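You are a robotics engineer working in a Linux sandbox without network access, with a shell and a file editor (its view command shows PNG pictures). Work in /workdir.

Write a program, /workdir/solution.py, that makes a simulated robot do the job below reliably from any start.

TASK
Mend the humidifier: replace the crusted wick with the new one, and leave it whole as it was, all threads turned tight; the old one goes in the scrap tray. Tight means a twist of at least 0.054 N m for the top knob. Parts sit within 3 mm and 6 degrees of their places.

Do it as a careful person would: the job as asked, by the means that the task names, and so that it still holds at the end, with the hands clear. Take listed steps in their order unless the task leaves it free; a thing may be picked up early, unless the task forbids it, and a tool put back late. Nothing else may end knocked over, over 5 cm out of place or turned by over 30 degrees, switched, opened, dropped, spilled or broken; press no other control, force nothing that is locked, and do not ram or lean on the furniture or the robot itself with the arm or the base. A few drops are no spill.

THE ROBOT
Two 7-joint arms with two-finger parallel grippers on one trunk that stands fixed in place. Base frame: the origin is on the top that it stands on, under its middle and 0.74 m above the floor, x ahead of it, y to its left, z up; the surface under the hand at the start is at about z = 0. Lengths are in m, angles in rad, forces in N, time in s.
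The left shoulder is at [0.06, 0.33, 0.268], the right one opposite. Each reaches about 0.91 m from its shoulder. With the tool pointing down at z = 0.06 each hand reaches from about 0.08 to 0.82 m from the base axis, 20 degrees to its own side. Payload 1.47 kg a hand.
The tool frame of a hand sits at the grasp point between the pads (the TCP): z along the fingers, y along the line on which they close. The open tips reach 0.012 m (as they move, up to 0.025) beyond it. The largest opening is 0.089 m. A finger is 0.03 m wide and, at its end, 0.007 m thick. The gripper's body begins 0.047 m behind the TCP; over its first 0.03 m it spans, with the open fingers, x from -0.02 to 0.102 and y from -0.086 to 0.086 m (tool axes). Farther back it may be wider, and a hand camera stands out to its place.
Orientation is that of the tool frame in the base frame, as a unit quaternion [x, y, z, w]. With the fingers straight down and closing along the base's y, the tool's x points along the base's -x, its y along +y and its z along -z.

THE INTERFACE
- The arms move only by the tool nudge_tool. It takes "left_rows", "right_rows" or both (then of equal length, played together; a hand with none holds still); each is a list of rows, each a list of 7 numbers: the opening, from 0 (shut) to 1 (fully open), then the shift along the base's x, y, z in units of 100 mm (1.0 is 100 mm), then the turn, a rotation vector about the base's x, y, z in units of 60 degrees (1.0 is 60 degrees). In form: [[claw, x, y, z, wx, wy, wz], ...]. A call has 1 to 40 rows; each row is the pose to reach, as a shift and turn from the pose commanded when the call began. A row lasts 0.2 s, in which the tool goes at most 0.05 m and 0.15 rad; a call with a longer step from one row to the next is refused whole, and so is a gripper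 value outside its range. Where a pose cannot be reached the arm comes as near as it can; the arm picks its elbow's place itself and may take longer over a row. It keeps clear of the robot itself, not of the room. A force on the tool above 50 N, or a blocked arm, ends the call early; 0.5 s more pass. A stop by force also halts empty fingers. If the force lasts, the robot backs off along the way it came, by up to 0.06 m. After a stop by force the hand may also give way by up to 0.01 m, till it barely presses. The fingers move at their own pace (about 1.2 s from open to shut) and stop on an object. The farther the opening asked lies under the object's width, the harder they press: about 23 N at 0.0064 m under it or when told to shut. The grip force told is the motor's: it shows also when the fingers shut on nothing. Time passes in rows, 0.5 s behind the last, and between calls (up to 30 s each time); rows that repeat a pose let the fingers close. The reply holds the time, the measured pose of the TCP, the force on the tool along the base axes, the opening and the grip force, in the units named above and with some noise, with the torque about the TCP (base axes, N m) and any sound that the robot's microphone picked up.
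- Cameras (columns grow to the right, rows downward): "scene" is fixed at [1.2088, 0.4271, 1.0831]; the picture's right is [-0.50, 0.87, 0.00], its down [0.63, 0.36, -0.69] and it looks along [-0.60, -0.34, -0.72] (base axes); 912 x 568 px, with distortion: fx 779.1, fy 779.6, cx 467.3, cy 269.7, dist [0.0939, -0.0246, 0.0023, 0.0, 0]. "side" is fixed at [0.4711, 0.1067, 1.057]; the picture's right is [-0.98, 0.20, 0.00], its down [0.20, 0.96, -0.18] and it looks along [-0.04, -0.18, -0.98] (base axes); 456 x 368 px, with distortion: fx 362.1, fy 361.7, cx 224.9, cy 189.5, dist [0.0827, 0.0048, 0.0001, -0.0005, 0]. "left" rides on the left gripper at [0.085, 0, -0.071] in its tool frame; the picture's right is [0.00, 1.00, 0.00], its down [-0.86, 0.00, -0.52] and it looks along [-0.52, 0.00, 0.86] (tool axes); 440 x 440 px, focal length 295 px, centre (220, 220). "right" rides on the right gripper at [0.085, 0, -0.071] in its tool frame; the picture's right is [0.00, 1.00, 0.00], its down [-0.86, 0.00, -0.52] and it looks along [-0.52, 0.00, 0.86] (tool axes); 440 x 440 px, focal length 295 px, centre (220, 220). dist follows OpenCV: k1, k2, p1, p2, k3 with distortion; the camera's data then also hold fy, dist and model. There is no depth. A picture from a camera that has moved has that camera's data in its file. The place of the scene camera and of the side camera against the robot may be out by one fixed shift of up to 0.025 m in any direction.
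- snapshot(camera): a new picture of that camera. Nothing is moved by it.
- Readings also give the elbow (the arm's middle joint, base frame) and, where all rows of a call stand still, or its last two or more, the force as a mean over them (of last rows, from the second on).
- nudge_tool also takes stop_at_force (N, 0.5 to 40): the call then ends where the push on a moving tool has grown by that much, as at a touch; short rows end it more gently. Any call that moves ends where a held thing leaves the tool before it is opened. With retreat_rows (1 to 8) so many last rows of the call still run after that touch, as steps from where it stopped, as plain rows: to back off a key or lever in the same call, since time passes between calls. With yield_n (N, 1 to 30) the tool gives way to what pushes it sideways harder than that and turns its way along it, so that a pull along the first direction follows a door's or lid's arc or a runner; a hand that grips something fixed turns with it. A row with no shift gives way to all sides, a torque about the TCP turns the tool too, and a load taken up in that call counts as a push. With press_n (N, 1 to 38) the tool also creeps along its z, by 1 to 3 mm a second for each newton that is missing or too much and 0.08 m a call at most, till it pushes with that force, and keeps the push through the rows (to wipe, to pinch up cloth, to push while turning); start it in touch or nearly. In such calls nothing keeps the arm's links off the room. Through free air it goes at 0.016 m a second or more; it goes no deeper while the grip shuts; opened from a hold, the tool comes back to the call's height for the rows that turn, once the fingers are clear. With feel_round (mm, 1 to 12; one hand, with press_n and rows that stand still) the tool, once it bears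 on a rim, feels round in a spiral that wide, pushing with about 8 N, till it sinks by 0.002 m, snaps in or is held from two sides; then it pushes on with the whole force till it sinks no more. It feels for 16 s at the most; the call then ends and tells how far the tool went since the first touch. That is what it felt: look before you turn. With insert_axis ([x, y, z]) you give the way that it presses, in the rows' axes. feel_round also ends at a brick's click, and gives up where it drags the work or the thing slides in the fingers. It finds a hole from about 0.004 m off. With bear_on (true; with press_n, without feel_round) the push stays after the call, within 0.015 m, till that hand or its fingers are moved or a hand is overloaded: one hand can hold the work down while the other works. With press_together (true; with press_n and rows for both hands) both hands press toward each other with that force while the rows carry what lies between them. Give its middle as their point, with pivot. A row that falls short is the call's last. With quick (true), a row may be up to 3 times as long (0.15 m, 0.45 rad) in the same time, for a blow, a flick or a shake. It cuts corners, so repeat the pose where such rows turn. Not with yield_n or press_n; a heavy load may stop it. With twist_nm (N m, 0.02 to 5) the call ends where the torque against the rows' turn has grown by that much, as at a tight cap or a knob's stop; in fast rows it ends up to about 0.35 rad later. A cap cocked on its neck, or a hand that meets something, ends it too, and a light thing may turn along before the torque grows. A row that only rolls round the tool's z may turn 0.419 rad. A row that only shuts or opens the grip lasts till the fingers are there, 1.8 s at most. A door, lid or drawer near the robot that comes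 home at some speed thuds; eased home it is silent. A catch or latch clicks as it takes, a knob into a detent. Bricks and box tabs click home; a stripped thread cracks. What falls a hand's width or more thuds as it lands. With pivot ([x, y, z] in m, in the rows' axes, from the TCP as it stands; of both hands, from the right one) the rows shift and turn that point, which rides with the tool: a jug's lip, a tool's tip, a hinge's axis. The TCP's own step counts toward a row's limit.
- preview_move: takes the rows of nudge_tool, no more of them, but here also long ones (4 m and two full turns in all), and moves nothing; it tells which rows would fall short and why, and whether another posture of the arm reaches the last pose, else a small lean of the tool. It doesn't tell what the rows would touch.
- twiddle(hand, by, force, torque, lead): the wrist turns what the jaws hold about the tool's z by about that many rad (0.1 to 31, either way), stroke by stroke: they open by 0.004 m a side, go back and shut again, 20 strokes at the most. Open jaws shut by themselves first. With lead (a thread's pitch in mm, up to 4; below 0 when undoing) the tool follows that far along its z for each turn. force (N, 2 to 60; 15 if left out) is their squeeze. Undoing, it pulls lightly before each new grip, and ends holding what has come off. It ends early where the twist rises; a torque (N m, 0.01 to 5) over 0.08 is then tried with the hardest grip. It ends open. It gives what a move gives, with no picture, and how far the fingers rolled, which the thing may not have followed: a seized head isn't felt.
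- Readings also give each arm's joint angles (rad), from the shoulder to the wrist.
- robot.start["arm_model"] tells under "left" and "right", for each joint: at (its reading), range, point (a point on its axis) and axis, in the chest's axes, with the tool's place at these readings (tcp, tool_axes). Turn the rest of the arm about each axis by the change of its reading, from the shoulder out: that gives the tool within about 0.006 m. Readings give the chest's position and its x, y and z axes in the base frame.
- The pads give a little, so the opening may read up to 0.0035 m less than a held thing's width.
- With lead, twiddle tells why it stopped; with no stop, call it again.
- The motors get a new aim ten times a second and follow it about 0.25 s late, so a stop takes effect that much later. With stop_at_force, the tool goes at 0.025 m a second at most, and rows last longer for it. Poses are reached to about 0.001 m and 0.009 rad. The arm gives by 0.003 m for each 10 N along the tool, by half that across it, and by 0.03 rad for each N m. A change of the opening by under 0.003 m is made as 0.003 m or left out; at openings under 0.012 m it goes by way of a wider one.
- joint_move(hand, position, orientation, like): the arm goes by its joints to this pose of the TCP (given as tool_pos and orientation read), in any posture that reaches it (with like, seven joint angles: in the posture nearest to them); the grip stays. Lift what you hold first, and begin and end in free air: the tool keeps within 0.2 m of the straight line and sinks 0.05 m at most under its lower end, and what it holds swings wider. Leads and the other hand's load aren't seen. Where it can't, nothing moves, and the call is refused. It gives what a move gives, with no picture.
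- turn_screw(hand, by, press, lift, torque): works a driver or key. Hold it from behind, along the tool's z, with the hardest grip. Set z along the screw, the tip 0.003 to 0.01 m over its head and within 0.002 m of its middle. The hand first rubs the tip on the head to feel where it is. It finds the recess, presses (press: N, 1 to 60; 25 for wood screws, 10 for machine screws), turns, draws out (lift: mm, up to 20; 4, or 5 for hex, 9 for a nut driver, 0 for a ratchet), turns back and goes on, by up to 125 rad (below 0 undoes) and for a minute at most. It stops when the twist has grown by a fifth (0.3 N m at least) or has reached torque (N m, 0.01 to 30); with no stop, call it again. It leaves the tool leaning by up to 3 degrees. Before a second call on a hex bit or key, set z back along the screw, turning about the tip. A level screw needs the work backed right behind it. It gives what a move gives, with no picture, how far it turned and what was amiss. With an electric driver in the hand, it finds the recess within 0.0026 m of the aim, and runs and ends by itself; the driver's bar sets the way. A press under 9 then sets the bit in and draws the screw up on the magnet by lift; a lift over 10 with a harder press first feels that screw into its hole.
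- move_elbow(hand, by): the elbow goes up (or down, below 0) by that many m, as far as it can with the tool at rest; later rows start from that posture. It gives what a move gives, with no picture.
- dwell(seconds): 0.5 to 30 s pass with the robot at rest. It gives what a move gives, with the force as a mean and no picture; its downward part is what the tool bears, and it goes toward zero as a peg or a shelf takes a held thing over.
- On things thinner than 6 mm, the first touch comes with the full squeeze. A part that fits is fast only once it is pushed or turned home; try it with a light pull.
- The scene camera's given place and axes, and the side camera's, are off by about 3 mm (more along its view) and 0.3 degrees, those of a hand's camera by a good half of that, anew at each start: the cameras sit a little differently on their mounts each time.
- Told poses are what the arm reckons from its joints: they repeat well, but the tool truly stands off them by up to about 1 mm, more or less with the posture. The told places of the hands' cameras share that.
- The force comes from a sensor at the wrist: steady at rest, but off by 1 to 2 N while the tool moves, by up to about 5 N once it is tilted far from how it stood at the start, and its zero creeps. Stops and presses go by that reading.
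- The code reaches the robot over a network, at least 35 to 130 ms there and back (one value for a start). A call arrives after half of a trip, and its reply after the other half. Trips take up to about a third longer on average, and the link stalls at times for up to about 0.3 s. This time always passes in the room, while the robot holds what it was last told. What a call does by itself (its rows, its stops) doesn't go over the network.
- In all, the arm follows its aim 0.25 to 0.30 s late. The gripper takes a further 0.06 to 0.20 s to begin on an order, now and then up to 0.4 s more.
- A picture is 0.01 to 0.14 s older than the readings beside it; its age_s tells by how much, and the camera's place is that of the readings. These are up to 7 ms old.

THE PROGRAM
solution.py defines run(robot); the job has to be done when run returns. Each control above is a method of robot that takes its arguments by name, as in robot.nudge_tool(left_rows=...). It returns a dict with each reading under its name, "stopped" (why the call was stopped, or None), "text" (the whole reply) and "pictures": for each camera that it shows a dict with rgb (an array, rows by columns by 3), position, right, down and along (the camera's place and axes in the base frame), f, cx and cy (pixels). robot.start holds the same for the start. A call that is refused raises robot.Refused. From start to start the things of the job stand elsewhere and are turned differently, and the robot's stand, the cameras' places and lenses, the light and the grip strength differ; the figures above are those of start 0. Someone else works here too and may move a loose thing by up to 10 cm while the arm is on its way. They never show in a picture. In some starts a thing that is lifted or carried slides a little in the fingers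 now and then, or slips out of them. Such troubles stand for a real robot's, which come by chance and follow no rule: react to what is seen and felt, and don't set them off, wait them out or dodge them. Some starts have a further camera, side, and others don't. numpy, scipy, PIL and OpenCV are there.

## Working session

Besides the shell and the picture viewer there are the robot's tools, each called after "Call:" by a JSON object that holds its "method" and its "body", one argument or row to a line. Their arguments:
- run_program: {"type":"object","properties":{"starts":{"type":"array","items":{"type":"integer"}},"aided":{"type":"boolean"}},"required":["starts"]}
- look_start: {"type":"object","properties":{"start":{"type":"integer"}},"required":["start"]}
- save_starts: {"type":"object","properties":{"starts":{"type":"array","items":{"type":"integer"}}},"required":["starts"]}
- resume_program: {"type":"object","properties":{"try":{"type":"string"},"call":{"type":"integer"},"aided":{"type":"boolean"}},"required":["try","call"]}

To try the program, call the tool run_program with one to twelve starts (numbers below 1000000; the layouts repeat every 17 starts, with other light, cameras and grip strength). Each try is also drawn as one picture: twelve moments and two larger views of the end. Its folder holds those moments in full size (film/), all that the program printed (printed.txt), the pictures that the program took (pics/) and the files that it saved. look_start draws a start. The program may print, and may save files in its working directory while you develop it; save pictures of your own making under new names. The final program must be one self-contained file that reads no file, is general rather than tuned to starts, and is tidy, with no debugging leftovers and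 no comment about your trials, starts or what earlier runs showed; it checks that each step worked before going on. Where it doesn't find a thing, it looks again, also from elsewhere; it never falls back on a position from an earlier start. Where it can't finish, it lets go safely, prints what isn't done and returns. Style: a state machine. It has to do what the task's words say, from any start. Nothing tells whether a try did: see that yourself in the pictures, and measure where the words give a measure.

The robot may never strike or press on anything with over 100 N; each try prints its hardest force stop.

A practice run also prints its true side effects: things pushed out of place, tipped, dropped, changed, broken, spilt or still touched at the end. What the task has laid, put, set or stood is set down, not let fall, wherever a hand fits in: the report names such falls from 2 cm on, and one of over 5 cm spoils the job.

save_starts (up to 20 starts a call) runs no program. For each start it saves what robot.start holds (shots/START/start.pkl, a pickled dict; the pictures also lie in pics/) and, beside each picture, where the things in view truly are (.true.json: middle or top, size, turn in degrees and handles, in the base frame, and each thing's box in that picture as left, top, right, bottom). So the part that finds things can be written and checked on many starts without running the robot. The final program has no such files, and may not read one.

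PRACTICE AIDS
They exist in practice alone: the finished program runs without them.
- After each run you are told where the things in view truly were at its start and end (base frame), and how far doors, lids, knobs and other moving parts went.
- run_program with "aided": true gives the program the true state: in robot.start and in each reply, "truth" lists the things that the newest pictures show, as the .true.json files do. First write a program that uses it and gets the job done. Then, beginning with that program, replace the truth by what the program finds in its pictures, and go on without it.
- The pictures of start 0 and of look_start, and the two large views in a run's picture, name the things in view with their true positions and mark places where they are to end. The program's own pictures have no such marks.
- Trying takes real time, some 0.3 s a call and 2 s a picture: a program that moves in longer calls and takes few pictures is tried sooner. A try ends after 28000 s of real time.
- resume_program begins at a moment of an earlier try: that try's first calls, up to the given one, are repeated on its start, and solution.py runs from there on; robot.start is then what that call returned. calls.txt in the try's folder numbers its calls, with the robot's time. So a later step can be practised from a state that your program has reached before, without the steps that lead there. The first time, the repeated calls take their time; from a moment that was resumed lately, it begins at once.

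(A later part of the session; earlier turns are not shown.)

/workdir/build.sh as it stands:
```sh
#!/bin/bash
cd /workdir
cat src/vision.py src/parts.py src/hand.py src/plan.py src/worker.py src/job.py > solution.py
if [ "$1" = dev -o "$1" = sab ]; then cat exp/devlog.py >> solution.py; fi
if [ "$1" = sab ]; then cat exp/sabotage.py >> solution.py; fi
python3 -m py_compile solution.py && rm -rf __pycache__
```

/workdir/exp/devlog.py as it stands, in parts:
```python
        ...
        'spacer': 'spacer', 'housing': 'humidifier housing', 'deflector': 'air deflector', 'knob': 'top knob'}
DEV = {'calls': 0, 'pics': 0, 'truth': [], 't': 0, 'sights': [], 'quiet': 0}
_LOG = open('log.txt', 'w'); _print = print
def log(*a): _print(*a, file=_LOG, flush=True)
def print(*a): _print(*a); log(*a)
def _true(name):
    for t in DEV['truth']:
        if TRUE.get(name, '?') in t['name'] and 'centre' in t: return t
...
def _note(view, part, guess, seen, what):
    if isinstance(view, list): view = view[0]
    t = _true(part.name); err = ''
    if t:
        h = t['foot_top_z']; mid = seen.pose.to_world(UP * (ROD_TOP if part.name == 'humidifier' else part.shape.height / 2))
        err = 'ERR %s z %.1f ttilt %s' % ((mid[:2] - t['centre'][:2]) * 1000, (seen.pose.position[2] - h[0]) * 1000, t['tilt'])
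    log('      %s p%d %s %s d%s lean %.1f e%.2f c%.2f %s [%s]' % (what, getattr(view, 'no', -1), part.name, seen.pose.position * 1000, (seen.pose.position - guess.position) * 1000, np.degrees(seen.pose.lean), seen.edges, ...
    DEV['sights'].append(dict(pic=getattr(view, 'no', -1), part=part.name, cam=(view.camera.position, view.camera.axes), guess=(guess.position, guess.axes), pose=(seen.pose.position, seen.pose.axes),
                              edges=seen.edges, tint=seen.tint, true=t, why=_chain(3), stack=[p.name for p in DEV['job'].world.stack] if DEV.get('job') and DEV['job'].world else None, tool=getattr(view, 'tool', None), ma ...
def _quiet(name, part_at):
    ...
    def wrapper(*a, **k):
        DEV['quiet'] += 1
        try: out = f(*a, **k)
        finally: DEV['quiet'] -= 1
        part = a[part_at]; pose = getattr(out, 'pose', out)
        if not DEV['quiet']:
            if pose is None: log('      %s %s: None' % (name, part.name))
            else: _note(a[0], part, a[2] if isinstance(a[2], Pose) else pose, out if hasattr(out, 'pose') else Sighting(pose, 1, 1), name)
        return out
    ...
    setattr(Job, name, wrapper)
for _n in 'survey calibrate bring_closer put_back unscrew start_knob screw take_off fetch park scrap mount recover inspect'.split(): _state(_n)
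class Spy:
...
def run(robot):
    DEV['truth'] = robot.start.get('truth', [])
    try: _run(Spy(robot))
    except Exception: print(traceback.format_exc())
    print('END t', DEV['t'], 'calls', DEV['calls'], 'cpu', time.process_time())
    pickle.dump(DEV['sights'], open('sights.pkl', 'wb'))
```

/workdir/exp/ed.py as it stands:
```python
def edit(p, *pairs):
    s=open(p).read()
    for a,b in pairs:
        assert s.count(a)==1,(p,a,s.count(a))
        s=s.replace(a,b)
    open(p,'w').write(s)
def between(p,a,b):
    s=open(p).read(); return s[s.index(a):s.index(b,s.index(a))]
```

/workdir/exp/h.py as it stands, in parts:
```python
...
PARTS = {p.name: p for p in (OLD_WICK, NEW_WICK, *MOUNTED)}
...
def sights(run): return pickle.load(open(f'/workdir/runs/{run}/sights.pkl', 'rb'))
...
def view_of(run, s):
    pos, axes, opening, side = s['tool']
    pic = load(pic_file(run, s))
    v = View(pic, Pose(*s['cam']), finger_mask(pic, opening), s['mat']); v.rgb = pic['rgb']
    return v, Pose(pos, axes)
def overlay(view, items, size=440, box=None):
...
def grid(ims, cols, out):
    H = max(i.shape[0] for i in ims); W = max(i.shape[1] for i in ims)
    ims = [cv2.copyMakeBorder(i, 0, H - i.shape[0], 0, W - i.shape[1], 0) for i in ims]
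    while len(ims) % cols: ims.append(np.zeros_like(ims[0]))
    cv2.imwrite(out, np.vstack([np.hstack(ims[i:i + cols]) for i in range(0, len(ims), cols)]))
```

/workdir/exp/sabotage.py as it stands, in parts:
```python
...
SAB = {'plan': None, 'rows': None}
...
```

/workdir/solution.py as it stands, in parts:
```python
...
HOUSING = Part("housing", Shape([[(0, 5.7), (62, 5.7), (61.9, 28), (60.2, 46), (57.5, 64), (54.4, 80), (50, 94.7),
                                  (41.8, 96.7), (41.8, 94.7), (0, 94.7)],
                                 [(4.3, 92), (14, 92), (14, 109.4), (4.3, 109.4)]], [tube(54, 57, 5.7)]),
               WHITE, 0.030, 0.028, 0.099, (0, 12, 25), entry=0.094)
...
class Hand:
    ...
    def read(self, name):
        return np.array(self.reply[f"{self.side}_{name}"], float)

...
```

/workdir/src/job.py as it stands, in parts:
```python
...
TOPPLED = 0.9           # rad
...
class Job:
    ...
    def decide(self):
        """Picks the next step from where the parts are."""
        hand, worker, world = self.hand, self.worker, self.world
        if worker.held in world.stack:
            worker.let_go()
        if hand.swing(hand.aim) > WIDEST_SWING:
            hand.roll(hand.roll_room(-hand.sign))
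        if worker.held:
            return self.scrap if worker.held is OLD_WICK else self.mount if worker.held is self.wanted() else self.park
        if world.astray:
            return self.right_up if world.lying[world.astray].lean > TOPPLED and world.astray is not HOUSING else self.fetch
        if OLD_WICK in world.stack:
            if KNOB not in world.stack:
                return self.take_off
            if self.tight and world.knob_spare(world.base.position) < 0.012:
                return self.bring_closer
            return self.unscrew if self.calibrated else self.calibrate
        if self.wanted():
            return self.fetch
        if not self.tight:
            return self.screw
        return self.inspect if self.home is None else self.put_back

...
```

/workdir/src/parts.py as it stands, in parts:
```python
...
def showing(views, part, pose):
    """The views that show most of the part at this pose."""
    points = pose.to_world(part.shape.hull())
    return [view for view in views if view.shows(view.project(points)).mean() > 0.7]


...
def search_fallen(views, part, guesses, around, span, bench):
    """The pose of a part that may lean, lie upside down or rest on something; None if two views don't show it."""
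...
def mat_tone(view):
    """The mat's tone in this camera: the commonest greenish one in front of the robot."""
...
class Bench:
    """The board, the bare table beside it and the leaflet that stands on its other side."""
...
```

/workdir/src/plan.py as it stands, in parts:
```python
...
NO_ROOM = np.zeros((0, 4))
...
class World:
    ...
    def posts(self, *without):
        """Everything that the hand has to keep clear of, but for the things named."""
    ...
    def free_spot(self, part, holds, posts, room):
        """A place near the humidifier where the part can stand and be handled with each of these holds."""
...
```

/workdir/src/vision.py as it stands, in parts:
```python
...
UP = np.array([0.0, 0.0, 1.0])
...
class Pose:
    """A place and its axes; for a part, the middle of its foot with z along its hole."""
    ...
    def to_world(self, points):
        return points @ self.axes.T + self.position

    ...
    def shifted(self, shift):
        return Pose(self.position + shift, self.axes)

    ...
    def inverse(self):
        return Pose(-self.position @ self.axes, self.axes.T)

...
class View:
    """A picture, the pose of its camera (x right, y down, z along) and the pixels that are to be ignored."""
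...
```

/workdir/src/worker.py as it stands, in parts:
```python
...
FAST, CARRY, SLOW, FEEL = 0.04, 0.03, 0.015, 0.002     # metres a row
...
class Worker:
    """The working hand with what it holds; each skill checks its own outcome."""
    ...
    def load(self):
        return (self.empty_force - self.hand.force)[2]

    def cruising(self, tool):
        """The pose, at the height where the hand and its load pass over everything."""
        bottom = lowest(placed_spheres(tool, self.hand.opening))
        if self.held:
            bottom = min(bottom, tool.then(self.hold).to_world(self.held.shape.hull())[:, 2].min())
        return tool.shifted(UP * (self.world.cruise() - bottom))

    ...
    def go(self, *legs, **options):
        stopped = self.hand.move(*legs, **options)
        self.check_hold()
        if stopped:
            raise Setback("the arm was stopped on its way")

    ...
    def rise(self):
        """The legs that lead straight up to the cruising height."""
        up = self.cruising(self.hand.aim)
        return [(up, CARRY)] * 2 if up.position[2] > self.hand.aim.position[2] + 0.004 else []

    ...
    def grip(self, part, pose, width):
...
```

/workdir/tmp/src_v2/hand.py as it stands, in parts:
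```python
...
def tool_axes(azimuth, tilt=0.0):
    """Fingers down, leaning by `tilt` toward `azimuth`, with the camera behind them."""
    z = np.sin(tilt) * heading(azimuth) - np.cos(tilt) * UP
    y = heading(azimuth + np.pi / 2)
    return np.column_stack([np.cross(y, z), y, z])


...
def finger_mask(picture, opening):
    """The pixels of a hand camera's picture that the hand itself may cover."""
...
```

```bash
cd /workdir && python3 - <<'E'
exec(open('exp/ed.py').read())
edit('src/job.py',
("""        if world.astray:
            return self.right_up if world.lying[world.astray].lean > TOPPLED and world.astray is not HOUSING else self.fetch
""","""        if world.astray:
            toppled = world.lying[world.astray].lean > TOPPLED and world.astray is not HOUSING
            return self.right_up if toppled else self.fetch
"""))
edit('exp/devlog.py',
("mount recover inspect'", "mount recover right_up inspect'"),
("""    if isinstance(view, list): view = view[0]
""","""    views = view if isinstance(view, list) else [view]; view = views[-1]
"""),
("""tool=getattr(view, 'tool', None), mat=view.mat_tone))""",
 """tool=getattr(view, 'tool', None), mat=view.mat_tone,
                              views=[dict(pic=getattr(v, 'no', -1), cam=(v.camera.position, v.camera.axes), tool=getattr(v, 'tool', None), mat=v.mat_tone) for v in views]))"""),
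("""            if pose is None: log('      %s %s: None' % (name, part.name))
""","""            if name == 'search_fallen':
                b = a[5]; DEV['fallen'].append(dict(part=part.name, guesses=[(g.position, g.axes) for g in a[2]], around=a[3], span=a[4], true=_true(part.name), bench=dict(b.__dict__, board=(b.board.position, b.board.axes)),
                    out=out and (out.position, out.axes), views=[dict(pic=v.no, cam=(v.camera.position, v.camera.axes), tool=v.tool, mat=v.mat_tone) for v in a[0]]))
            if pose is None: log('      %s %s: None' % (name, part.name))
"""),
("'sights': [], 'quiet': 0}", "'sights': [], 'fallen': [], 'quiet': 0}"),
("""    pickle.dump(DEV['sights'], open('sights.pkl', 'wb'))""", """    pickle.dump(DEV['sights'], open('sights.pkl', 'wb')); pickle.dump(DEV['fallen'], open('fallen.pkl', 'wb'))"""),
)
E
grep -n "look_from" src/*.py; ./build.sh; awk 'length>120' solution.py; python3 -m pyflakes solution.py 2>/dev/null; cat exp/t_plan.py | head -60; for s in 35 36 38 40 43 46; do echo "== $s"; tail -n 12 runs/016_start$s/printed.txt | cut -c1-220; done
```

```text
exec(open('/workdir/exp/h.py').read())
import time
def truths(s):
    T={}
    for f in glob.glob(f'shots/{s}/pics/*.true.json'):
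        d=json.load(open(f))
        for t in (d if isinstance(d,list) else d['things']): T[t['name']]=t
    return T
def world_of(s):
    T=truths(s); rb=type('R',(),{'start':pickle.load(open(f'shots/{s}/start.pkl','rb'))})
    hands={1:Hand(rb,'left'),-1:Hand(rb,'right')}; views=[h.look(rb.start['pictures'][h.side]) for h in hands.values()]
    b=Bench(views); h=hands[b.free_side]
    return World(h,b,Pose([*T['humidifier water bowl']['centre'][:2],.009]),search_tray(views,b.board.position,.42),Pose([*T['new wick']['centre'][:2],.009]))
if __name__=='__main__':
  ims=[]
  for s in range(17):
    w=world_of(s); b=w.bench; h=w.hand; t0=time.process_time()
    out='%d spare %.3f'%(s,w.knob_spare(w.base.position)); S=400
    im=np.full((400,400,3),60,np.uint8); im[:]=cv2.resize(np.dstack([(b.to_edge>0)*90+30]*3).astype(np.uint8),(400,400)); im[cv2.resize(b.on_board(b.cells).astype(np.uint8),(400,400))>0]=(70,110,70)
    P=lambda p:(int((p[1]+.5)*S),int(p[0]*S))
    if w.knob_spare(w.base.position)<0.012:
        g=w.work_spot(); cv2.line(im,P(w.base.position),P(g),(0,255,255),2); out+=' shift %.3f'%apart(g,w.base.position); w.base=Pose(g)
    def show(tool,col):
        cv2.line(im,P(tool.position),P(tool.to_world(np.array([.09,0,-.08]))),col,2); return '%d'%np.degrees(h.swing(tool))
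    for part in MOUNTED[::-1]:
        tl=w.rod_tilts(part)
        if not tl: out+=' NO '+part.name; w.stack=w.stack[:-1]; continue
        hold=intended_hold(part,tl[0]); st=w.stances(part,hold,w.seat(part),w.posts(BOWL)); w.stack=w.stack[:-1]
        spot=w.parking_spot(part,hold); s2=w.stances(part,hold,spot,w.posts(part)); w.lying[part]=spot
        out+=' | %s t%d %d>%s d%.2f'%(part.name[:3],tl[0],np.degrees(h.swing(st[0][1])),show(s2[0][1],(255,0,255)),apart(spot.position,w.base.position))
    hold=intended_hold(OLD_WICK,40)
    for n,pl,po in (('rod',w.seat(OLD_WICK),w.posts(BOWL)),('tray',Pose(w.tray.position),w.posts('tray')),('new',w.lying[NEW_WICK],w.posts(NEW_WICK))):
        st=w.stances(OLD_WICK,hold,pl,po); out+=' | %s %s'%(n,show(st[0][1],(0,255,0))+' c%.3f'%st[0][0] if st else 'NONE')
    for x,y,r,t in w.posts(): cv2.circle(im,P((x,y)),int(r*S),(255,255-int(t*900),0),1)
    print(out,'t%.1f'%(time.process_time()-t0)); im=im[::-1,::-1].copy(); cv2.putText(im,str(s),(5,20),0,.7,(0,255,255),2); ims.append(im[60:,20:380])
  grid(ims,5,'tmp/a.png')
== 35
   ASTRAY truth fan {'centre': [0.642, 0.166, 0.017], 'tilt': 161, 'foot_top_z': [-0.009, 0.042]} last [646.8 169.3  -0.7]
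Setback: the fingers missed the fan.
Setback: the fingers missed the fan.
Setback: the fingers missed the fan.
Setback: the fingers missed the fan.
Setback: the fingers missed the fan.
Setback: the fingers missed the fan.
The job is not done, as the fingers missed the fan.
 - not mounted: fan, spacer, housing, deflector, knob
 - the knob is not tight
 - the humidifier is not back in its place
END t 572.9 calls 365 cpu 53.932652357
== 36
Setback: the deflector has slipped from the fingers.
Setback: the fingers missed the deflector.
Setback: the fingers missed the deflector.
Setback: the fingers missed the deflector.
Setback: the fingers missed the deflector.
Setback: the fingers missed the deflector.
Setback: the fingers missed the deflector.
The job is not done, as the fingers missed the deflector.
 - the old wick is not in the scrap tray
 - not mounted: new wick, deflector, knob
 - the knob is not tight
END t 210.8 calls 136 cpu 8.159581587
== 38
   SAB dropped housing at [581.3 -53.8 265.6]
Setback: the housing has slipped from the fingers.
   ASTRAY truth housing {'centre': [0.583, -0.053, 0.094], 'tilt': 0, 'foot_top_z': [0.039, 0.149]} last [583.2 -53.5   9. ]
   SAB dropped spacer at [539.3 114.7 226.4]
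Setback: the spacer has slipped from the fingers.
   ASTRAY truth spacer {'centre': [0.571, 0.05, 0.019], 'tilt': 90, 'foot_top_z': [0.005, 0.033]} last [540. 115.   9.]
The job is not done, as the hand can't get at the spacer.
 - the old wick is not in the scrap tray
 - not mounted: new wick, spacer, housing, deflector, knob
 - the knob is not tight
 - the humidifier is not back in its place
END t 269.4 calls 186 cpu 14.804604337
== 40
   ASTRAY truth old wick {'centre': [0.483, -0.128, 0.032], 'tilt': 101, 'foot_top_z': [0.0, 0.065]} last [536.6  -7.9   9. ]
Setback: the old wick is not in its place.
   ASTRAY truth old wick {'centre': [0.483, -0.128, 0.032], 'tilt': 101, 'foot_top_z': [0.0, 0.065]} last [ 478.8 -134.1   -1.7]
Setback: the old wick is not in its place.
   ASTRAY truth old wick {'centre': [0.483, -0.128, 0.032], 'tilt': 101, 'foot_top_z': [0.0, 0.065]} last [ 478.3 -124.1   12.9]
Setback: the old wick is not in its place.
   ASTRAY truth old wick {'centre': [0.483, -0.128, 0.032], 'tilt': 101, 'foot_top_z': [0.0, 0.065]} last [ 487.6 -114.6    4. ]
The job is not done, as the hand can't get at the old wick.
 - the old wick is not in the scrap tray
 - not mounted: new wick, retainer, fan, spacer, housing, deflector, knob
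 - the knob is not tight
END t 361.4 calls 237 cpu 33.557748865
== 43
   SAB dropped housing at [ 463.4 -147.3  321.1]
Setback: the housing has slipped from the fingers.
   ASTRAY truth housing {'centre': [0.485, -0.185, 0.06], 'tilt': 6, 'foot_top_z': [-0.002, 0.122]} last [ 464.1 -147.8    0. ]
Setback: the housing is not in its place.
   ASTRAY truth housing {'centre': [0.485, -0.185, 0.06], 'tilt': 6, 'foot_top_z': [-0.002, 0.122]} last [461.3 100.5  39.3]
Setback: the housing is not in its place.
   ASTRAY truth housing {'centre': [0.485, -0.185, 0.06], 'tilt': 6, 'foot_top_z': [-0.002, 0.122]} last [ 471.5 -159.1   40.3]
The job is not done, as the housing is not to be seen.
 - the old wick is not in the scrap tray
 - not mounted: new wick, housing, deflector, knob
 - the knob is not tight
END t 186.2 calls 124 cpu 10.732890002
== 46
   SAB dropped housing at [564.6 -67.1 327.8]
Setback: the housing has slipped from the fingers.
   ASTRAY truth housing {'centre': [0.565, -0.069, 0.098], 'tilt': 2, 'foot_top_z': [0.041, 0.156]} last [565.5 -66.6   9. ]
   SAB dropped fan at [584.9  94.5 236.7]
Setback: the fan has slipped from the fingers.
   ASTRAY truth fan {'centre': [0.584, 0.047, 0.021], 'tilt': 180, 'foot_top_z': [0.009, 0.033]} last [593.4  97.3   9. ]
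The job is not done, as the hand can't get at the fan.
 - the old wick is not in the scrap tray
 - not mounted: new wick, fan, spacer, housing, deflector, knob
 - the knob is not tight
 - the humidifier is not back in its place
END t 295.0 calls 198 cpu 25.561963882
```

```bash
cd /workdir && cat > exp/t_fallen16.py <<'E'
exec(open('/workdir/exp/t_plan.py').read().split("if __name__")[0])
def bench_of(run):
    # rebuild a bench from the run's first pictures
    vs=[]
    for f in sorted(glob.glob(f'/workdir/runs/{run}/pics/*_left.json')+glob.glob(f'/workdir/runs/{run}/pics/*_right.json'))[:4]:
        pic=load(f[:-5]); v=View(pic,None,finger_mask(pic,.0888)); v.mat_tone=mat_tone(v); vs.append(v)
    return Bench(vs)
ims=[]
for s,name in ((35,'fan'),(36,'deflector'),(38,'spacer'),(40,'old wick'),(43,'housing'),(46,'fan')):
    run=f'016_start{s}'; S=sights(run); part=PARTS[name]
    idx=[i for i,x in enumerate(S) if x['part']==name and 'find_astray' in x['why']]
    # the last episode
    last=S[idx[-1]]; pics={}
    for i in idx:
        if S[i]['true'] and last['true'] and np.allclose(S[i]['true']['centre'],last['true']['centre'],atol=.004): pics[S[i]['pic']]=S[i]
    views=[view_of(run,x)[0] for x in list(pics.values())[:4]]
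    b=bench_of(run); t=last['true']; t0=time.process_time()
    pose=search_fallen(views,part,[],np.array([*t['centre'][:2],0])+[.03,-.04,0],.25,b)
    print(s,name,len(views),'views',t['centre'],t['tilt'],'->',pose and (pose.to_world(UP*part.shape.height/2)*1000,np.degrees(pose.lean)),'cpu %.1f'%(time.process_time()-t0))
    if pose: ims+= [overlay(v,[(part.shape,pose)],260) for v in showing(views,part,pose)[:2]]
grid(ims,4,'tmp/a.png')
E
python3 exp/t_fallen16.py; python3 exp/t_plan.py | cut -c1-250 | head -5
```

```text
35 fan 4 views [0.642, 0.166, 0.017] 161 -> (array([644.2, 167.3,  17. ]), np.float64(162.26113940433652)) cpu 10.2
0 spare 0.140 | kno t0 45>45 d0.15 | def t0 45>45 d0.27 | hou t0 45>45 d0.15 | spa t0 45>58 d0.12 | fan t40 45>35 d0.19 | ret t40 45>35 d0.14 | rod 45 c0.000 | tray 45 c0.000 | new 45 c0.000 t1.2
1 spare 0.009 shift 0.022 | kno t0 45>45 d0.17 | def t0 45>45 d0.30 | hou t12 45>45 d0.29 | spa t0 45>35 d0.12 | fan t40 45>45 d0.20 | ret t40 45>45 d0.14 | rod 45 c0.000 | tray 45 c0.000 | new 45 c0.002 t0.8
2 spare 0.216 | kno t0 45>72 d0.15 | def t0 45>44 d0.34 | hou t0 45>45 d0.26 | spa t0 45>45 d0.12 | fan t40 45>72 d0.17 | ret t40 45>46 d0.18 | rod 45 c0.000 | tray 72 c0.006 | new 45 c0.000 t0.7
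3 spare 0.089 | kno t0 45>45 d0.18 | def t0 45>45 d0.24 | hou t0 45>45 d0.32 | spa t0 45>72 d0.12 | fan t40 45>35 d0.22 | ret t40 45>45 d0.12 | rod 45 c0.000 | tray 45 c0.000 | new 45 c0.000 t1.9
4 spare -0.013 shift 0.050 | kno t0 45>45 d0.19 | def t0 45>45 d0.32 | hou t12 45>45 d0.15 | spa t0 45>72 d0.14 | fan t40 45>35 d0.27 | ret t40 45>45 d0.13 | rod 45 c0.000 | tray 45 c0.000 | new 45 c0.000 t1.3Traceback (most recent call last):
  File "/workdir/exp/t_fallen16.py", line 18, in <module>
    pose=search_fallen(views,part,[],np.array([*t['centre'][:2],0])+[.03,-.04,0],.25,b)
                                                ~^^^^^^^^^^
TypeError: 'NoneType' object is not subscriptable
```

```bash
cd /workdir && python3 - <<'E'
exec(open('exp/ed.py').read())
edit('exp/t_fallen16.py', ("if x['part']==name and 'find_astray' in x['why']]","if x['part']==name and ('find_astray' in x['why'] or s==36) and x['true']]"))
E
python3 exp/t_fallen16.py; grep -n "ASTRAY" runs/016_start36/log.txt
```

```text
35 fan 4 views [0.642, 0.166, 0.017] 161 -> (array([644.2, 167.3,  17. ]), np.float64(162.26113940433652)) cpu 9.7
36 deflector 4 views [0.554, -0.266, 0.009] 180 -> (array([ 550.5, -269. ,    7.9]), np.float64(179.6471650514423)) cpu 3.3Traceback (most recent call last):
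  File "/workdir/exp/t_fallen16.py", line 16, in <module>
    views=[view_of(run,x)[0] for x in list(pics.values())[:4]]
           ~~~~~~~^^^^^^^
  File "<string>", line 23, in view_of
  File "<string>", line 20, in pic_file
KeyError: 183
```

```bash
cd /workdir && cat > exp/tumble.py <<'E'


# ================= DEV SABOTEUR: tumbles parts on purpose to exercise the recovery =================
TUM = {'plan': None}
_set_down = Worker.set_down
def set_down(self, place, azimuth):
    if TUM['plan'] is None:
        r = self.hand.robot
        rng = TUM['rng'] = np.random.default_rng(int(abs(np.sum(r.start['left_tool_pos']) * 1e4 + r.start['pictures']['left']['rgb'].sum()) % 1e6))
        TUM['plan'] = list(rng.choice(['knob', 'deflector', 'spacer', 'fan', 'retainer', 'old wick'], TUM_N, replace=False, p=[.12, .22, .14, .22, .15, .15])); log('TUMBLE plan', TUM['plan'])
    part = self.held
    if part.name not in TUM['plan']: return _set_down(self, place, azimuth)
    TUM['plan'].remove(part.name)
    hold = Pose(UP * TUM['rng'].uniform(0.06, 0.1), tool_axes(0.0, np.radians(-62))).inverse()
    found = self.world.free_spot(HOUSING, [hold], self.world.posts(part), NO_ROOM)
    if not found: return _set_down(self, place, azimuth)
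    tool = found[1]
    self.go(*self.rise(), (self.cruising(tool), CARRY), (tool, CARRY))
    shut = self.hand.claw
    self.hand.grip(part.width + 0.03); self.hand.robot.dwell(seconds=1.0); self.hand.claw = shut
    print('   SAB tumbled', part.name, 'at', self.hand.pose.position * 1000)
    self.go((self.hand.aim.shifted(UP * 0.05), CARRY))
Worker.set_down = set_down
TUM_N = 2
E
cat > build.sh <<'E'
#!/bin/bash
cd /workdir
cat src/vision.py src/parts.py src/hand.py src/plan.py src/worker.py src/job.py > solution.py
if [ -n "$1" ]; then cat exp/devlog.py >> solution.py; fi
if [ "$1" = sab ]; then cat exp/sabotage.py >> solution.py; fi
if [ "$1" = tum ]; then cat exp/tumble.py >> solution.py; fi
python3 -m py_compile solution.py && rm -rf __pycache__
E
./build.sh tum
```

```text
(no output)
```

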